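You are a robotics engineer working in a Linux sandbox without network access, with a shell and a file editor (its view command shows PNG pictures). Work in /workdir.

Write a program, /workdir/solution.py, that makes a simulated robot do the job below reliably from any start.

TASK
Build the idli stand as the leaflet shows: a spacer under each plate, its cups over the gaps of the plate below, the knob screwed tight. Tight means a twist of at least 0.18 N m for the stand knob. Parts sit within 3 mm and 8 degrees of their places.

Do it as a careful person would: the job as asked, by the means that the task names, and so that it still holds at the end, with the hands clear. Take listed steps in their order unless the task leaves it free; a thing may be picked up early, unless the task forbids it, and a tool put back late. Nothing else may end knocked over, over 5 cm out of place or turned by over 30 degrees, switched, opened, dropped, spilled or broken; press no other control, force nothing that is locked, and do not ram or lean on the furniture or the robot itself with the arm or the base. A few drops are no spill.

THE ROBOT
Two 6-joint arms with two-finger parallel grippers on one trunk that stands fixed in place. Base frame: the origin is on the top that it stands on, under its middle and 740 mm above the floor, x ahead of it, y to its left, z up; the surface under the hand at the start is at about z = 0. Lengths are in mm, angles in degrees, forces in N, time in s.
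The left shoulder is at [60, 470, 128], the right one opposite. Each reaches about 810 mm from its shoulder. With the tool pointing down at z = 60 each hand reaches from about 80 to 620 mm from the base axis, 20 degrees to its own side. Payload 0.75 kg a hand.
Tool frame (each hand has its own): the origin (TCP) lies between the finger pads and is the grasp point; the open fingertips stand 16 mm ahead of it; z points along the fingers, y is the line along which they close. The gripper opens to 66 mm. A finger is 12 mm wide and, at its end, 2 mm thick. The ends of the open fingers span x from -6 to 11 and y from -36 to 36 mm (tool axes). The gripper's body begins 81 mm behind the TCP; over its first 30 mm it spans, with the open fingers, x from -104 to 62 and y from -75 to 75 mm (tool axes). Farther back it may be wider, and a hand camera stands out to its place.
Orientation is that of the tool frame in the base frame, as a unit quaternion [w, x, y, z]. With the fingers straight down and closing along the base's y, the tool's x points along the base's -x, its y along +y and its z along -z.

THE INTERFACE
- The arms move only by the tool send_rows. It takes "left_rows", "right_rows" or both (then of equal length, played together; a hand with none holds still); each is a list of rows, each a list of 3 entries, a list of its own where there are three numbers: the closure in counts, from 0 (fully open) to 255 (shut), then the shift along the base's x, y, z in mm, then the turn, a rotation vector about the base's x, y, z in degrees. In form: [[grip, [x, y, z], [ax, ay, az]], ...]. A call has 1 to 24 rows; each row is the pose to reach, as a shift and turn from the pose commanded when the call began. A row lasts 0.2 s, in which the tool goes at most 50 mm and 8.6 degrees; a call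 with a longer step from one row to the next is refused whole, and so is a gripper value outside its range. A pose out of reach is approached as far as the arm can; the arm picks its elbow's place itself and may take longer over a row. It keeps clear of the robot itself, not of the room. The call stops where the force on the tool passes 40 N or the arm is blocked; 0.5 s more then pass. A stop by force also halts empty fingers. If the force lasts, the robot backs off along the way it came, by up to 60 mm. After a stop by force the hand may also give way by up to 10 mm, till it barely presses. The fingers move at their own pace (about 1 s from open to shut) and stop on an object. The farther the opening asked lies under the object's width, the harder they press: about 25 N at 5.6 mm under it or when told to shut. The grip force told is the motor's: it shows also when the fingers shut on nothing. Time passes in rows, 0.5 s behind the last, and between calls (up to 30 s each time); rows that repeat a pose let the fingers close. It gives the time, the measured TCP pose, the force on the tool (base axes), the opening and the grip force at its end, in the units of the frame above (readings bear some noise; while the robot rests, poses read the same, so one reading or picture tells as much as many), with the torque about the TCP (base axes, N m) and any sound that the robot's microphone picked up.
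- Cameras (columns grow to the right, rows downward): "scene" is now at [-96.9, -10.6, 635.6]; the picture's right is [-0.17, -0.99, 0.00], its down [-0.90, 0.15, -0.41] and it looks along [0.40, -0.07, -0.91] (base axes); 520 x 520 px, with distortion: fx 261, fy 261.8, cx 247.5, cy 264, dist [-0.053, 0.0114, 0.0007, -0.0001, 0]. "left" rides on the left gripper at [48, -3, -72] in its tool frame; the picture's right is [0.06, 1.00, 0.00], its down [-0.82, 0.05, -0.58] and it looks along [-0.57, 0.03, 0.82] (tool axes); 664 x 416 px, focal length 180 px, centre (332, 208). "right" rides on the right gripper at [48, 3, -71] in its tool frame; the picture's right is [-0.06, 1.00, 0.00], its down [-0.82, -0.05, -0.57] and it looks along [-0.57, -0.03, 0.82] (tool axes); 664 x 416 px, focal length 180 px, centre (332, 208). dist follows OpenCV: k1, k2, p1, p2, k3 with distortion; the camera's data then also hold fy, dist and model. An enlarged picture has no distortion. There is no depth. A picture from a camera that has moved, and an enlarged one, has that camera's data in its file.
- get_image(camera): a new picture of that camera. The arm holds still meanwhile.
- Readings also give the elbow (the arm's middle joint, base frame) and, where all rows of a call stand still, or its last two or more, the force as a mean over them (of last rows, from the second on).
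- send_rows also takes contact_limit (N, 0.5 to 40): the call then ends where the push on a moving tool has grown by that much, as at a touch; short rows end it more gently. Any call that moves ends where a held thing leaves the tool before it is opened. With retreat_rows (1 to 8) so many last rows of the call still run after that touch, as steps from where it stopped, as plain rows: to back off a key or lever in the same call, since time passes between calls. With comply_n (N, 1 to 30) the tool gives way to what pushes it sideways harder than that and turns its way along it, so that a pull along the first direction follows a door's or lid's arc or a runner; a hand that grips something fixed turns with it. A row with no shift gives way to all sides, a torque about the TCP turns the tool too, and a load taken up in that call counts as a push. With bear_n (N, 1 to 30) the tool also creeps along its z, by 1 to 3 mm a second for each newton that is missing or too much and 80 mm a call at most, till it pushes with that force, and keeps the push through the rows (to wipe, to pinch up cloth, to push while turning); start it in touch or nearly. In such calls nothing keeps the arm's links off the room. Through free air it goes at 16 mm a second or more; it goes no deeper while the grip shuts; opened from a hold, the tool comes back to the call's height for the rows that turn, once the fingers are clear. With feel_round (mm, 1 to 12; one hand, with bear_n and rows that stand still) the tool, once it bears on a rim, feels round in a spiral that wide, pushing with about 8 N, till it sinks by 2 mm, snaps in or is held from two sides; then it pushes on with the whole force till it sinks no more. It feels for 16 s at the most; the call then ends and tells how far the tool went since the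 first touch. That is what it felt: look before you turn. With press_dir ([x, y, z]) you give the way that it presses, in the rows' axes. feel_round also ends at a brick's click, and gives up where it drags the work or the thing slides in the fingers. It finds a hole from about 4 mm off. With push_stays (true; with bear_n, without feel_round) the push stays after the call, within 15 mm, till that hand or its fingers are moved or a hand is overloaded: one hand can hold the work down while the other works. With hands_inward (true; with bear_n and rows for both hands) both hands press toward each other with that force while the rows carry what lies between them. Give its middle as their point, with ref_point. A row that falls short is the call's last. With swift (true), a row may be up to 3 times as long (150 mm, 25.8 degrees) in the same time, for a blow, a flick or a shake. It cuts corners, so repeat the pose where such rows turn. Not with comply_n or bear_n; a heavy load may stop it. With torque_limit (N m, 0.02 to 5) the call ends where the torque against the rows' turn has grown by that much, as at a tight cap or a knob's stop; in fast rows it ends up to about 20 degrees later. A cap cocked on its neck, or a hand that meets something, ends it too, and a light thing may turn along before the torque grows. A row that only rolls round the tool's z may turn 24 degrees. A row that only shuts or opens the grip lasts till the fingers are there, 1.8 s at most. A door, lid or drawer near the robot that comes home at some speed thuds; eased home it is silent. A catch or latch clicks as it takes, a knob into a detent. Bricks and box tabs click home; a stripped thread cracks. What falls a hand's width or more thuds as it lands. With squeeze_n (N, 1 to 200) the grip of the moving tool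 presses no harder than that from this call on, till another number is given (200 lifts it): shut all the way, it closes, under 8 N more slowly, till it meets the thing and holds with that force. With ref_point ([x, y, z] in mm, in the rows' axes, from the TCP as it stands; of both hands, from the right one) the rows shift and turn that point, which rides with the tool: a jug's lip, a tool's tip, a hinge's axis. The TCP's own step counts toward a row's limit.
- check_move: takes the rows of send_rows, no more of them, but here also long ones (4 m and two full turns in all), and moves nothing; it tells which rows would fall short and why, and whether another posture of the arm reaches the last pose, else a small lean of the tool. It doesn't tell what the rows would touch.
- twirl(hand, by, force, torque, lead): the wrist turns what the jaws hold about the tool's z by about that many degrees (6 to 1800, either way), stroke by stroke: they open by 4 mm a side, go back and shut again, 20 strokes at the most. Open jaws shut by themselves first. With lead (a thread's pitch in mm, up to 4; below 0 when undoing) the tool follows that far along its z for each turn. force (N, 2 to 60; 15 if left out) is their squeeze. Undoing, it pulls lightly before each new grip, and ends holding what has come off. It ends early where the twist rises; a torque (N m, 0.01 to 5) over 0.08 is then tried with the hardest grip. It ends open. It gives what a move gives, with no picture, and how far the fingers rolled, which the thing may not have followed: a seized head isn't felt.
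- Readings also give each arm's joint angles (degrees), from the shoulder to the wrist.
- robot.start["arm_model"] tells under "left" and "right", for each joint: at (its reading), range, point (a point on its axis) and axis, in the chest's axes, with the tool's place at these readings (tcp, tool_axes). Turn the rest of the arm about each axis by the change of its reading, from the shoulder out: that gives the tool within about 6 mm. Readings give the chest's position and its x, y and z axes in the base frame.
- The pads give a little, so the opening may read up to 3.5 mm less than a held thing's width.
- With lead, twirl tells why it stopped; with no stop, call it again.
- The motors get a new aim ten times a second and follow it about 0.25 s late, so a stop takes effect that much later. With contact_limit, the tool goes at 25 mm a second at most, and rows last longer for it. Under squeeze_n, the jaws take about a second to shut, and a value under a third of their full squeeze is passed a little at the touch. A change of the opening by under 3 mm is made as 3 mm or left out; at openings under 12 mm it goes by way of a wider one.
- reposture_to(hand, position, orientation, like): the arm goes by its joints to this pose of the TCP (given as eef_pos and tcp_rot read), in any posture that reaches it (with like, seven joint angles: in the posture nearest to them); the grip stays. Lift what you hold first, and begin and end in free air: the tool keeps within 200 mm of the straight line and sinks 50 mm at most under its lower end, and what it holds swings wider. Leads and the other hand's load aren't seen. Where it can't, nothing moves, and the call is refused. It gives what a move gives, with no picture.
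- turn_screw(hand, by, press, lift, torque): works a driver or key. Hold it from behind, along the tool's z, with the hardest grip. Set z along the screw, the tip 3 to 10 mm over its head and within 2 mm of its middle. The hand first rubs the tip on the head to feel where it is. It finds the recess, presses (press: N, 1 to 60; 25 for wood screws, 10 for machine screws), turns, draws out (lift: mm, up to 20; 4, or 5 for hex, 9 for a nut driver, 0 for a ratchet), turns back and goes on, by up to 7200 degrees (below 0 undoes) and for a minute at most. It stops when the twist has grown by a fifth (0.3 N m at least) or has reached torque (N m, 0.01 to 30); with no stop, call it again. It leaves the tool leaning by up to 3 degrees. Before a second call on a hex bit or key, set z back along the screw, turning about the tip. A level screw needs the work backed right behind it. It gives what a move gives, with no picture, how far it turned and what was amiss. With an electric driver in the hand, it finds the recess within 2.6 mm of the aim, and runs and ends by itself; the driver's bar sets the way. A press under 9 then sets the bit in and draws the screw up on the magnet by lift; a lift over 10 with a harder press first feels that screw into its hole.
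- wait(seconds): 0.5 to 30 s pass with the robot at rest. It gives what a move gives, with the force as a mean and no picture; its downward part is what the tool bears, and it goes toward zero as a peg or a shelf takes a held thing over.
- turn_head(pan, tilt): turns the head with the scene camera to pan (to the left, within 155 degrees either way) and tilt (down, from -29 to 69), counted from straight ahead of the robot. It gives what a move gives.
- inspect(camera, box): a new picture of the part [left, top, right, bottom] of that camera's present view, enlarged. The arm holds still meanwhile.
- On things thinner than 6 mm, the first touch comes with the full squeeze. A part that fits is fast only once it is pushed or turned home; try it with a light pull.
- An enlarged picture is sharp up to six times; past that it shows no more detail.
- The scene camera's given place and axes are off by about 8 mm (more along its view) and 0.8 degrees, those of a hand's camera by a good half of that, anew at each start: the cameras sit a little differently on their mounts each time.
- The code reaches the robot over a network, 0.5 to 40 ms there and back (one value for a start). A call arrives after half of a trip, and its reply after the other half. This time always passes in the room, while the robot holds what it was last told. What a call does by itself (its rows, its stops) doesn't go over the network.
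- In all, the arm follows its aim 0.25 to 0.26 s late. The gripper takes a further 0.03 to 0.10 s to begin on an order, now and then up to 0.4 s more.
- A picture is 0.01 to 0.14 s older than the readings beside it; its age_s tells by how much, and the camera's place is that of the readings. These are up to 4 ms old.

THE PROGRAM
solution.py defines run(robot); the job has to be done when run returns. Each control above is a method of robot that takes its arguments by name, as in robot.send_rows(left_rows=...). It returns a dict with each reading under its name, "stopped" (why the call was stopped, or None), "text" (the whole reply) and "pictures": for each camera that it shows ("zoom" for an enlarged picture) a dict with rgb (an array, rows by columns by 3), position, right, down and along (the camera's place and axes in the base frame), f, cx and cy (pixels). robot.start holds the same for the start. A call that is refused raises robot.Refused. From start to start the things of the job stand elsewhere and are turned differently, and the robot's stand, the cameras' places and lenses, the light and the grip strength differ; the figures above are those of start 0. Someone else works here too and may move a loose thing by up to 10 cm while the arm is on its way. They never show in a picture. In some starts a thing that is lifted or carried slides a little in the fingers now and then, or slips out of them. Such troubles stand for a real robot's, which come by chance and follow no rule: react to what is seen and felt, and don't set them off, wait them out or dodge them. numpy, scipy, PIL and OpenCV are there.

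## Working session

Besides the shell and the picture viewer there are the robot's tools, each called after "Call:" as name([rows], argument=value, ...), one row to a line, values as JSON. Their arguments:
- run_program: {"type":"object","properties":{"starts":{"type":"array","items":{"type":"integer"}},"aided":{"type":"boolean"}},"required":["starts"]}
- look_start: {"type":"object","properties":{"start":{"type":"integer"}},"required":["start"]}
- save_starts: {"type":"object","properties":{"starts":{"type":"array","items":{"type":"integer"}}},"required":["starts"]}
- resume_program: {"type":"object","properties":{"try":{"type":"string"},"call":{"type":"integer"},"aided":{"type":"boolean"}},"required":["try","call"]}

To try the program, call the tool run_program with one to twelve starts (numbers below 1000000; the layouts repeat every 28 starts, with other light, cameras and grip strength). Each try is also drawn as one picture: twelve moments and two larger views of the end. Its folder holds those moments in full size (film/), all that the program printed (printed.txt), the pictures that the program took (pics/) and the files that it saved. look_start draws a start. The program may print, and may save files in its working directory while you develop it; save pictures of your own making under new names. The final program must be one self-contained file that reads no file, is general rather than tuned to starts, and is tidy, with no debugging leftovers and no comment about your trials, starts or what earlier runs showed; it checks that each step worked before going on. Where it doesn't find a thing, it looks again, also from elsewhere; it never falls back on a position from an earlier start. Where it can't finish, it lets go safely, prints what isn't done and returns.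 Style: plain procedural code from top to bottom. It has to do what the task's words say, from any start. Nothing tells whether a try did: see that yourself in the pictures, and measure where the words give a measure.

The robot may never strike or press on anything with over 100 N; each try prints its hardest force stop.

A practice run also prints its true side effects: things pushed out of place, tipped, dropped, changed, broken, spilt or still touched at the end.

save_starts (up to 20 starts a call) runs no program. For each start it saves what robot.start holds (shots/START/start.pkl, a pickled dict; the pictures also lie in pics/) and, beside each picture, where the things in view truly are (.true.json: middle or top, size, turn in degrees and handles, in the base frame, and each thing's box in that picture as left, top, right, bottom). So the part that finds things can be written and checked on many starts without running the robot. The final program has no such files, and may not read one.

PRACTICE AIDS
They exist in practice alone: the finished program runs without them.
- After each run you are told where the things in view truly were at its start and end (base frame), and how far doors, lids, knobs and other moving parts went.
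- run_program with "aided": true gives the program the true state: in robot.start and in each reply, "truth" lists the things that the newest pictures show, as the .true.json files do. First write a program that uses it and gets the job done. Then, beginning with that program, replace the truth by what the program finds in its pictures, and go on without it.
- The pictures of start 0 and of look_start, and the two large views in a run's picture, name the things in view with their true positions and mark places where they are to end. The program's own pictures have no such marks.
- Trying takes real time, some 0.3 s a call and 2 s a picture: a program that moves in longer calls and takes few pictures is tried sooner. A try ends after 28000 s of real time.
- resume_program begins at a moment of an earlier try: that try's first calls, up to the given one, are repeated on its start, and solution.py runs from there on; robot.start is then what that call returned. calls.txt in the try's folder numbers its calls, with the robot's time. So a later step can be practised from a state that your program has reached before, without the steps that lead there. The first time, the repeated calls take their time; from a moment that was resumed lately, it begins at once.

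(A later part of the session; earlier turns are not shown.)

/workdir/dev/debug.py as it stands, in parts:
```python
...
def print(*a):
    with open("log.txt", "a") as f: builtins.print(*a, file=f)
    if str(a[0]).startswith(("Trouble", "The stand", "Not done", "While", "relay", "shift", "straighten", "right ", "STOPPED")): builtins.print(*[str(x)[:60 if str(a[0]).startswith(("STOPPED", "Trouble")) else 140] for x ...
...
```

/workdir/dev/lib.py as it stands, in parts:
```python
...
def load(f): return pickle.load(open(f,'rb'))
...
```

```bash
cd /workdir && cat dev/debug.py dev/drop.py dev/x10.py dev/x11.py dev/lib.py brief.sh showrec.py; echo ------; cat /tmp/t4.py; echo -----; cat /tmp/t2.py; echo ------; cat /tmp/t_stray.py; cat /tmp/ed.py
```

```text
import pickle, time
np.set_printoptions(suppress=True, linewidth=170)
KEPT = [0]
import builtins
def print(*a):
    with open("log.txt", "a") as f: builtins.print(*a, file=f)
    if str(a[0]).startswith(("Trouble", "The stand", "Not done", "While", "relay", "shift", "straighten", "right ", "STOPPED")): builtins.print(*[str(x)[:60 if str(a[0]).startswith(("STOPPED", "Trouble")) else 140] for x in a])
def keep(finder, view, guess, search, fit):
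    KEPT[0] += 1
    name = f"k{KEPT[0]:03d}_{finder.__name__[5:]}"
    pickle.dump(dict(view={k: (v.astype(np.uint8) if k == "rgb" else v) for k, v in view.items() if isinstance(k, str)}, guess=guess, search=search, fit=fit), open(name + ".pkl", "wb"))
    print("    ", name, fit and (round(fit["score"], 2), fit.get("holes")))
LOG = []
def checkpoint(job, name):
    strip = lambda d: {k: v for k, v in d.items() if k != "robot"}
    pickle.dump(dict(strip(job), arms=[strip(a) for a in job["arms"]]), open(name + ".job", "wb"))
    print("CHECKPOINT", name, "call", job["robot"].count)
def restore(robot, path):
    job = pickle.load(open(path, "rb")); job["robot"] = robot
    for a in job["arms"]: a["robot"] = robot
    return job
class Counted:
    def __init__(self, robot): self.robot = robot; self.count = 0; self.truth = None
    def __getattr__(self, name):
        thing = getattr(self.robot, name)
        if name in ("start", "Refused"): return thing
        def call(**k):
            self.count += 1
            reply = thing(**k)
            if reply.get("truth"): self.truth = [(t["name"][-5:], t["centre"] if "plate" not in t["name"] else t["centre"][2], t["yaw"], t["tilt"]) for t in reply["truth"] if "leaf" not in t["name"] and "spacer" not in t["name"]]
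            return reply
        return call
def HOOK(job): return job
DROP = [None]
def send(arm, commands, **options):
    for first in range(0, len(commands), 24):
        steps = [difference(pose, arm["command"]) for pose in commands[first:first + 24]]
        rows = []
        for step, pose in zip(steps, commands[first:first + 24]):
            if DROP[0] and distance(pose[:3, 3], DROP[0][0]) < DROP[0][1] and pose[2, 3] > 170: arm["grip"] = OPEN; DROP[0] = None
            rows.append([arm["grip"], step[:3].tolist(), step[3:].tolist()])
        reply = arm["robot"].send_rows(**{arm["hand"] + "_rows": rows}, **options)
        arm["command"] = nudged(arm["command"], steps[-1])
        take_readings(arm, reply)
        if reply["stopped"]:
            print("STOPPED", reply["stopped"][:70], tool_pose(arm)[:3, 3].round(), arm["load"] and arm["load"]["kind"])
            return reply["stopped"]
    return None

def drop(job, thing, goal, d):
    plan = plan_transfer(job, thing, goal)
    if not plan: return False
    arm = plan["arm"]
    forget(job, thing)
    take(job, plan)
    hover = tool_over(arm, goal, end_yaw(plan), 20)
    DROP[0] = (hover[:3, 3], d)
    try: travel(arm, hover, max(205, hover[2, 3]))
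    except Trouble: pass
    DROP[0] = None
    set_grip(arm, OPEN); arm["load"] = None
    park(arm)
    return True

def truth_now(job):
    reply = job["robot"].robot.get_image(camera="scene"); job["robot"].count += 1
    return reply.get("truth") or []

def record(job, name, centre, hands=True):
    truth = truth_now(job)
    views = [scene_view(job, centre, 200), scene_view(job, centre, 100)]
    for arm in job["arms"] if hands else []:
        pose = viewpoint(job, arm, centre, 200, 15, 0)
        if pose is not None:
            travel(arm, pose, 260); views.append(hand_view(arm, centre, 200)); views.append(hand_view(arm, centre, 100)); park(arm)
    for v in views: v["rgb"] = v["rgb"].astype(np.uint8)
    pickle.dump(dict(truth=truth, views=views, top=top_plate(job), plates=job["plates"]), open(name + ".rec", "wb"))
    checkpoint(job, name + f"_{job['robot'].count}")
    return truth

def build_to(job, plates, spacers):
    for _ in range(6):
        try:
            take_stock(job)
            while (job["plates"], job["spacers"]) != (plates, spacers): next_step(job)
            return
        except Trouble as t:
            print("Trouble", t); free_hands(job)
def HOOK(job):
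    rng = np.random.default_rng(int(job["robot"].start["left_eef_pos"][0] * 1000 + job["robot"].start["right_eef_pos"][0] * 10))
    n = int(rng.integers(3))
    build_to(job, n, n + 1)
    d = rng.uniform(5, 130)
    for thing in loose(job, "plate"):
        if drop(job, thing, rod_tip(job), d): break
    truth = record(job, "plate", top_plate(job)[:3, 3])
    print("shift n", n, "d", round(d), [(t["name"][-5:], t["centre"], t["tilt"]) for t in truth if "plate" in t["name"] or "base" in t["name"]])
    raise SystemExit
_run = run
def run(robot):
    try: _run(robot)
    except SystemExit: pass
def HOOK(job):
    rng = np.random.default_rng(int(job["robot"].start["left_eef_pos"][0] * 1000 + job["robot"].start["right_eef_pos"][0] * 10))
    n = int(rng.integers(2))
    build_to(job, n, n)
    targets = [("spacer", "stand"), ("spacer", "plate"), ("knob", "stand" if rng.random() < 0.6 else "plate")]
    for k, (kind, where) in enumerate(targets):
        try:
            goal = rod_tip(job)
            centre = top_plate(job)[:3, 3]
            if where == "plate":
                centre = loose(job, "plate")[k - 1]["pose"][:3, 3]
                goal = np.r_[centre[:2], goal[2]]
            d = rng.uniform(3, 65)
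            if not any(drop(job, thing, goal, d) for thing in loose(job, kind)): continue
            truth = record(job, f"{kind}{k}", centre)
            print("shift", kind, where, "n", n, "d", round(d), [(t["name"][-4:], (np.array(t["centre"]) - centre).round().tolist(), t["tilt"]) for t in truth if kind in t["name"] and distance(t["centre"], centre) < 200])
        except Trouble as t:
            print("Trouble", t); free_hands(job); park(job["arms"][0]); park(job["arms"][1])
    raise SystemExit
_run = run
def run(robot):
    try: _run(robot)
    except SystemExit: pass
import glob,pickle,json,time,sys,os
for _f in sorted(glob.glob('/workdir/dev/p[0-9]*_*.py')): exec(compile(open(_f).read(),_f,'exec'))
np.set_printoptions(precision=2,suppress=True,linewidth=170)
def load(f): return pickle.load(open(f,'rb'))
def getpic(f):
    if f.endswith('pkl'): return load(f)['pic']
    p=json.load(open(f[:-3]+'json')); p['rgb']=cv2.imread(f)[...,::-1].copy(); return p
def draw(view,items,k=1):
    im=cv2.resize(view['rgb'][...,::-1].astype(np.uint8),None,fx=k,fy=k,interpolation=cv2.INTER_CUBIC)
    for pose,edges,hit in items:
        for i,u in enumerate(project(view,apply(pose,edges[:,:3]))):
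            if abs(u).max()<5000: cv2.circle(im,tuple(np.round((u*k+(k-1)/2)*16).astype(int)),12,(0,0,255) if hit is None or hit[i]>.4 else (255,100,0),-1,cv2.LINE_AA,4)
    return im
def grid(ims,cols,out,scale=1):
    h=max(i.shape[0] for i in ims); w=max(i.shape[1] for i in ims); M=np.zeros(((len(ims)+cols-1)//cols*h,cols*w,3),np.uint8)
    for k,i in enumerate(ims): r,c=divmod(k,cols); M[r*h:r*h+i.shape[0],c*w:c*w+i.shape[1]]=i
    cv2.imwrite(out,cv2.resize(M,None,fx=scale,fy=scale,interpolation=cv2.INTER_AREA))
def keep(*a): pass
#!/bin/bash
# brief.sh runs/NNN*: condensed log
for d in "$@"; do echo "=== $d"; grep -E "^(spacer|plate|knob|shift|Trouble|While|STOPPED|OUT|The stand|Not done|Traceback|[A-Za-z]*Error|survey|relay|elsewhere|straighten|right )|examined|askew|  twist|fed|spacer shows|knob gap" $d/log.txt | cut -c1-170; done
exec(open('/workdir/dev/lib.py').read())
# showrec.py out cols scale viewindex files
ims=[]
for f in sys.argv[5:]:
    d=load(f)
    for k in map(int,sys.argv[4].split(',')):
        if k<len(d['views']):
            im=d['views'][k]['rgb'][...,::-1].copy(); im=cv2.resize(im,None,fx=520/im.shape[1],fy=520/im.shape[1]); cv2.putText(im,f[5:].replace('_start',' ')[:-4],(5,22),0,0.7,(0,255,255),2); ims.append(im)
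grid(ims,int(sys.argv[2]),sys.argv[1],float(sys.argv[3]))
------
exec(open('/workdir/dev/lib.py').read())
SLANTS = [about_z(angle) @ about_y(tilt) for tilt in range(0, 66, 8) for angle in np.linspace(0, 360, max(min(tilt, 24), 1), endpoint=False)]
def leaning_rims(chart, eye, top):
    field = edge_field(chart["image"], cv2.erode(chart["seen"].astype(np.uint8), np.ones((5, 5))), 1.5)
    marks = MAP_POINTS[::2, ::2][cv2.dilate(chart["taken"].astype(np.uint8), np.ones((9, 9)))[::2, ::2] > 0]
    best, poses = np.zeros(len(marks)), np.tile(np.eye(4), (len(marks), 1, 1))
    for slant in SLANTS:
      for floor in (0, top[2]):
        rim = RIM_EDGES[::4, :3] @ slant.T
        sine = np.hypot(*slant[:2, 2]); height = floor + max((PLATE_REST + 51 * sine) * (floor == 0), 3.5 + PLATE_RADIUS * sine)
        centres = eye + (marks - eye) * (eye[2] - height) / (eye[2] - PLATE_REST)
        which = np.flatnonzero(np.linalg.norm((centres - top)[:, :2], axis=1) < (70 if floor else 1e9)); which = which[unit(eye - centres[which]) @ slant[:, 2] > 0.33]
        if not len(which): continue
        sights = (centres[which, None] + rim - eye).astype(np.float32)
        cells = (eye[:2] + sights[..., :2] * (PLATE_REST - eye[2]) / sights[..., 2:] - MAP_CORNER) / MAP_STEP
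        x, y = unit(np.roll(cells, 1, 1) - np.roll(cells, -1, 1)).transpose(2, 0, 1)
        found = sample(field, cells[..., ::-1])
        scores = (found[..., 0] * (x * x - y * y) - found[..., 1] * 2 * x * y).mean(1)
        better = scores > best[which]
        best[which[better]] = scores[better]
        poses[which[better], :3, :3], poses[which[better], :3, 3] = slant, centres[which[better]]
    out = []
    while best.max() > 0.12 and len(out) < 6:
        i = best.argmax(); out.append((best[i], poses[i])); best[np.linalg.norm(marks - marks[i], axis=1) < 40] = 0
    return out
def one(f):
    d = load(f); v = d['views'][0]; v['rgb'] = v['rgb'].astype(np.float32)
    t0 = time.time(); chart = table_map([v]); res = leaning_rims(chart, v['pose'][:3, 3], d['top'][:3, 3])
    s = f + ' %.1fs ' % (time.time() - t0) + str([(t['centre'], t['tilt']) for t in d['truth'] if 'plate' in t['name'] and t['tilt'] > 6]) + ' top ' + str(d['top'][:3, 3].round())
    for sc, p in res:
        t0 = time.time(); fit = sight(find_plate, v, p, spread=12, yaw_spread=44, lean=6, depth=0.03)
        s += '\n   %.2f %s %d -> %s %.1f' % (sc, p[:3, 3].round(), tilt_of(p), fit and (fit['place'][:3, 3].round(), round(tilt_of(fit['place'])), fit['holes'], round(fit['score'], 2), round(fit['cups'], 2)), time.time() - t0)
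    return s.replace('np.float64', '').replace('array', '')
from multiprocessing import Pool
cv2.setNumThreads(1)
with Pool(2) as p:
    for r in p.map(one, sorted(glob.glob('runs/031*/plate.rec'))): print(r)
-----
exec(open('/workdir/dev/lib.py').read())
CUP_DEPTH, CUP_CURVE = 11.0, 44.5
CUPS = np.array([51.03 * heading(90 * k) for k in range(4)])
def find_stray(view, plate, kind, post):
    radius, step = SIZES[kind][0], 0.5
    image, clear = rectify(view, plate, 100, step)
    eye = inverse(plate)[:3, 3]
    points = np.mgrid[-100:100.1:step, -100:100.1:step, 0:1][[1, 0, 2], ..., 0].transpose(1, 2, 0)
    def apart(centres):
        return np.min([np.hypot(*(points - centre)[..., :2].T).T for centre in centres], 0)
    def flat(points):
        return eye + (points - eye) * eye[2] / (eye[2] - points[..., 2:])
    tone = np.log(image.mean(2) + 25)
    if kind == "spacer":
        signs = np.minimum(abs(cv2.GaussianBlur(tone, (0, 0), 0.8) - cv2.GaussianBlur(tone, (0, 0), 1.6)) / 0.04, 1)
        clear &= (apart(HOLES) > 3.5) & (abs(apart(CUPS) - 29.3) > 1.8) & (apart([0 * UP]) < 82)
        clear &= apart(flat(np.arange(0, HUB_TOP + 1, 2)[:, None] * UP)) > HUB_RADIUS + 2
        clear &= apart(flat(np.arange(0, post + 1, 3)[:, None] * UP)) > 2 * ROD_RADIUS
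    else:
        signs = np.clip(np.median(tone[apart([0 * UP]) < 82]) - tone, 0, 1.5) / 1.5
    disc = cv2.getStructuringElement(cv2.MORPH_ELLIPSE, (int(4.4 * radius) | 1,) * 2).astype(np.float32); disc /= disc.sum()
    share = cv2.filter2D(clear.astype(np.float32), -1, disc)
    scores = cv2.filter2D((signs * clear).astype(np.float32), -1, disc) / np.maximum(share, 0.5) ** 0.7
    spots = points + (radius + np.minimum(CUP_CURVE - CUP_DEPTH - np.sqrt(np.maximum(CUP_CURVE ** 2 - apart(CUPS) ** 2, 0)), 0))[..., None] * UP
    scores = sample(scores, flat(spots)[..., :2] / step + 200) * (abs(apart([0 * UP]) - 50) < 31)
    best = np.unravel_index(scores.argmax(), scores.shape)
    second = scores[apart([points[best]]) > 2.6 * radius].max()
    return spots[best], scores[best], second
for kind in ('spacer', 'knob'):
  for it in load('/tmp/strays.pkl'):
    if it['kind'] != kind: continue
    row = []
    for w in it['views']:
        p, s, s2 = find_stray(w['view'], w['pose'], kind, 159 - it['z'] if it['stand'] else 0)
        tr = [q for n, q in w['truth'] if kind in n]
        row.append('%.2f/%.2f %s' % (s, s2, (p - tr[0]).round() if tr else '-'))
    print(it['name'], ' | '.join(row))
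------
exec(open('/workdir/dev/lib.py').read())
CUP_DEPTH, CUP_CURVE = 11.0, 44.5
CUPS = np.array([51.03 * heading(90 * k) for k in range(4)])
AXES = [about_z(137.5 * k) @ about_y(np.degrees(np.arccos(1 - (k + 0.5) / 80))) for k in range(160)]
def find_stray(view, guess, kind, around, spread, step):
    model, measure = {"spacer": (shaded_spacer, edge_match), "knob": (knob_edges, outline_contrast)}[kind]
    radius, height = SIZES[kind]
    spots = np.mgrid[-spread:spread + 0.1:step, -spread:spread + 0.1:step, 0:1].reshape(3, -1).T + [*around[:2], 0]
    if spread > 50:
        r = np.hypot(*spots.T[:2]); spots = spots[(r > 19) & (r < 80)]
    off = np.minimum(np.linalg.norm(spots[:, None] - CUPS, axis=2).min(1), CUP_CURVE)
    spots[:, 2] = radius + np.minimum(CUP_CURVE - CUP_DEPTH - np.sqrt(CUP_CURVE ** 2 - off ** 2), 0)
    middle = spots.mean(0)
    best = np.full(len(spots), -1.0); arg = np.zeros(len(spots), int)
    for k, rotation in enumerate(AXES):
        pose = guess @ frame(rotation, middle - rotation[:, 2] * height / 2)
        if kind == "spacer" and pose[:3, 2] @ pose[:3, 3] > 0: continue
        s = measure(view, pose, model(pose)[::2], (spots - middle) @ guess[:3, :3].T)
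        arg[s > best] = k; best = np.maximum(best, s)
    return spots, best, arg
from multiprocessing import Pool
def one(f):
    d = load(f); kind = 'spacer' if 'spacer' in f else 'knob'
    v = d['views'][1]; v['rgb'] = v['rgb'].astype(np.float32)
    # plate
    ray = v['told'][:3, 2]; 
    pl = [t for t in d['truth'] if 'plate' in t['name'] or 'base' in t['name']]
    t = max(pl, key=lambda t: -angle_between(np.array(t['centre']) - v['told'][:3, 3], ray) + (t['centre'][2] if 'plate' in t['name'] else 0) / 10)
    z = 30 if 'base' in t['name'] else t['centre'][2] - 1
    fit = sight(find_plate, v, upright([*t['centre'][:2], z]), spread=24, yaw_spread=44)
    if not fit: return f, 'no plate'
    t0 = time.time()
    spots, best, arg = find_stray(v, fit['pose'], kind, [0, 0], 80, 2.0)
    i = best.argmax(); far = np.linalg.norm(spots - spots[i], axis=1) > 22
    s2, b2, _ = find_stray(v, fit['pose'], kind, spots[i], 2, 0.5)
    j = np.flatnonzero(far)[best[far].argmax()]
    s3, b3, _ = find_stray(v, fit['pose'], kind, spots[j], 2, 0.5)
    found = apply(fit['place'], s2[b2.argmax()]) - fit['place'][:3, 3]
    tr = [np.array(u['centre']) - [*t['centre'][:2], z] for u in d['truth'] if kind in u['name']]
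    tr = [p for p in tr if np.hypot(*p[:2]) < 86 and p[2] > -8]
    return f[9:], round(best[i], 2), round(b2.max(), 2), found.round(), tr, '2nd', round(best[j], 2), round(b3.max(), 2), spots[j].round(), round(time.time() - t0, 1)
cv2.setNumThreads(1)
with Pool(2) as p:
    for r in p.map(one, sorted(glob.glob('runs/032*/spacer*.rec')) + sorted(glob.glob('runs/032*/knob*.rec'))): print(*r)
def sub(path, old, new):
    path='/workdir/dev/'+path
    s=open(path).read(); assert s.count(old)==1,(path,old[:60],s.count(old)); open(path,'w').write(s.replace(old,new))
def between(path, a, b, new):
    path='/workdir/dev/'+path
    s=open(path).read(); i=s.index(a); j=s.index(b,i) if b else len(s); open(path,'w').write(s[:i]+new+s[j:])
```

```bash
cd /workdir && ls /tmp/strays.pkl /tmp/dev_bak5 >/dev/null && python3 - <<'E'
import pickle,numpy as np
d=pickle.load(open('/tmp/strays.pkl','rb'))
print(len(d)); it=d[0]; print({k:(v if k!='views' else len(v)) for k,v in it.items()}); print(it['views'][0].keys())
for it in d: print(it['name'], it['kind'], it['stand'], it['z'], len(it['views']), [(n,np.round(q).tolist()) for n,q in it['views'][0]['truth']])
E
ls runs/031_* | head -80; nproc
```

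```text
25
{'name': '252/spacer0', 'kind': 'spacer', 'views': 3, 'stand': True, 'z': 64.0}
dict_keys(['view', 'pose', 'truth', 'scene'])
252/spacer0 spacer True 64.0 3 [('spacer', [53.0, -5.0, -2.0])]
252/spacer1 spacer False 12.0 3 []
253/spacer0 spacer True 30 3 [('spacer', [-41.0, -6.0, 1.0])]
253/spacer1 spacer False 12.0 2 [('spacer', [6.0, 43.0, 0.0])]
254/spacer0 spacer True 64.0 3 [('spacer', [50.0, -0.0, -2.0])]
254/spacer1 spacer False 12.0 2 [('spacer', [2.0, 3.0, 22.0])]
255/spacer0 spacer True 30 3 [('spacer', [12.0, -48.0, 1.0])]
256/spacer0 spacer True 64.0 3 [('spacer', [53.0, 1.0, -4.0])]
256/spacer1 spacer False 12.0 2 []
257/spacer0 spacer True 30 3 [('spacer', [5.0, -55.0, -1.0])]
257/spacer1 spacer False 12.0 2 []
258/spacer0 spacer True 64.0 3 [('spacer', [40.0, 37.0, 8.0])]
259/spacer0 spacer True 64.0 3 []
259/spacer1 spacer False 12.0 3 []
260/spacer0 spacer True 30 3 []
260/spacer1 spacer False 12.0 2 [('spacer', [15.0, -18.0, 8.0])]
261/spacer1 spacer False 12.0 2 [('spacer', [-7.0, -53.0, -1.0])]
252/knob2 knob True 65.0 3 [('spacer', [53.0, -5.0, -6.0]), ('stand knob', [21.0, -5.0, 14.0])]
254/knob2 knob True 64.0 3 [('spacer', [50.0, -1.0, -1.0])]
255/knob2 knob True 30 3 [('spacer', [12.0, -48.0, 1.0]), ('stand knob', [48.0, 2.0, 7.0])]
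256/knob2 knob False 12.0 2 [('stand knob', [-10.0, 41.0, 8.0])]
257/knob2 knob True 30 3 [('spacer', [5.0, -55.0, -1.0]), ('stand knob', [42.0, 5.0, 7.0])]
258/knob2 knob True 65.0 3 [('spacer', [39.0, 37.0, 4.0]), ('stand knob', [-9.0, 62.0, 3.0])]
260/knob2 knob True 30 3 []
261/knob2 knob True 64.0 3 [('stand knob', [0.0, 55.0, 2.0])]
runs/031_start224:
calls.txt
film
film.png
k001_plate.pkl
k002_plate.pkl
k003_plate.pkl
k004_plate.pkl
k005_plate.pkl
k006_plate.pkl
k007_plate.pkl
k008_plate.pkl
k009_plate.pkl
k010_plate.pkl
k011_plate.pkl
k012_plate.pkl
k013_plate.pkl
k014_plate.pkl
k015_plate.pkl
k016_plate.pkl
k017_plate.pkl
k018_plate.pkl
k019_plate.pkl
k020_plate.pkl
k021_plate.pkl
k022_plate.pkl
k023_plate.pkl
k024_resting.pkl
k025_spacer.pkl
k026_spacer.pkl
k027_spacer.pkl
k028_spacer.pkl
k029_spacer.pkl
k030_plate.pkl
k031_spacer.pkl
k032_spacer.pkl
k033_spacer.pkl
k034_plate.pkl
k035_spacer.pkl
k036_plate.pkl
k037_plate.pkl
k038_plate.pkl
k039_plate.pkl
k040_plate.pkl
k041_plate.pkl
k042_plate.pkl
k043_plate.pkl
k044_plate.pkl
k045_plate.pkl
k046_plate.pkl
k047_plate.pkl
k048_plate.pkl
k049_plate.pkl
k050_spacer.pkl
k051_resting.pkl
k052_spacer.pkl
k053_spacer.pkl
k054_spacer.pkl
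k055_spacer.pkl
k056_spacer.pkl
k057_plate.pkl
k058_spacer.pkl
k059_spacer.pkl
k060_spacer.pkl
k061_plate.pkl
k062_spacer.pkl
k063_plate.pkl
k064_plate.pkl
k065_plate.pkl
k066_plate.pkl
k067_plate.pkl
k068_plate.pkl
k069_plate.pkl
k070_plate.pkl
k071_plate.pkl
k072_plate.pkl
k073_plate.pkl
k074_plate.pkl
k075_plate.pkl
k076_plate.pkl
2
```

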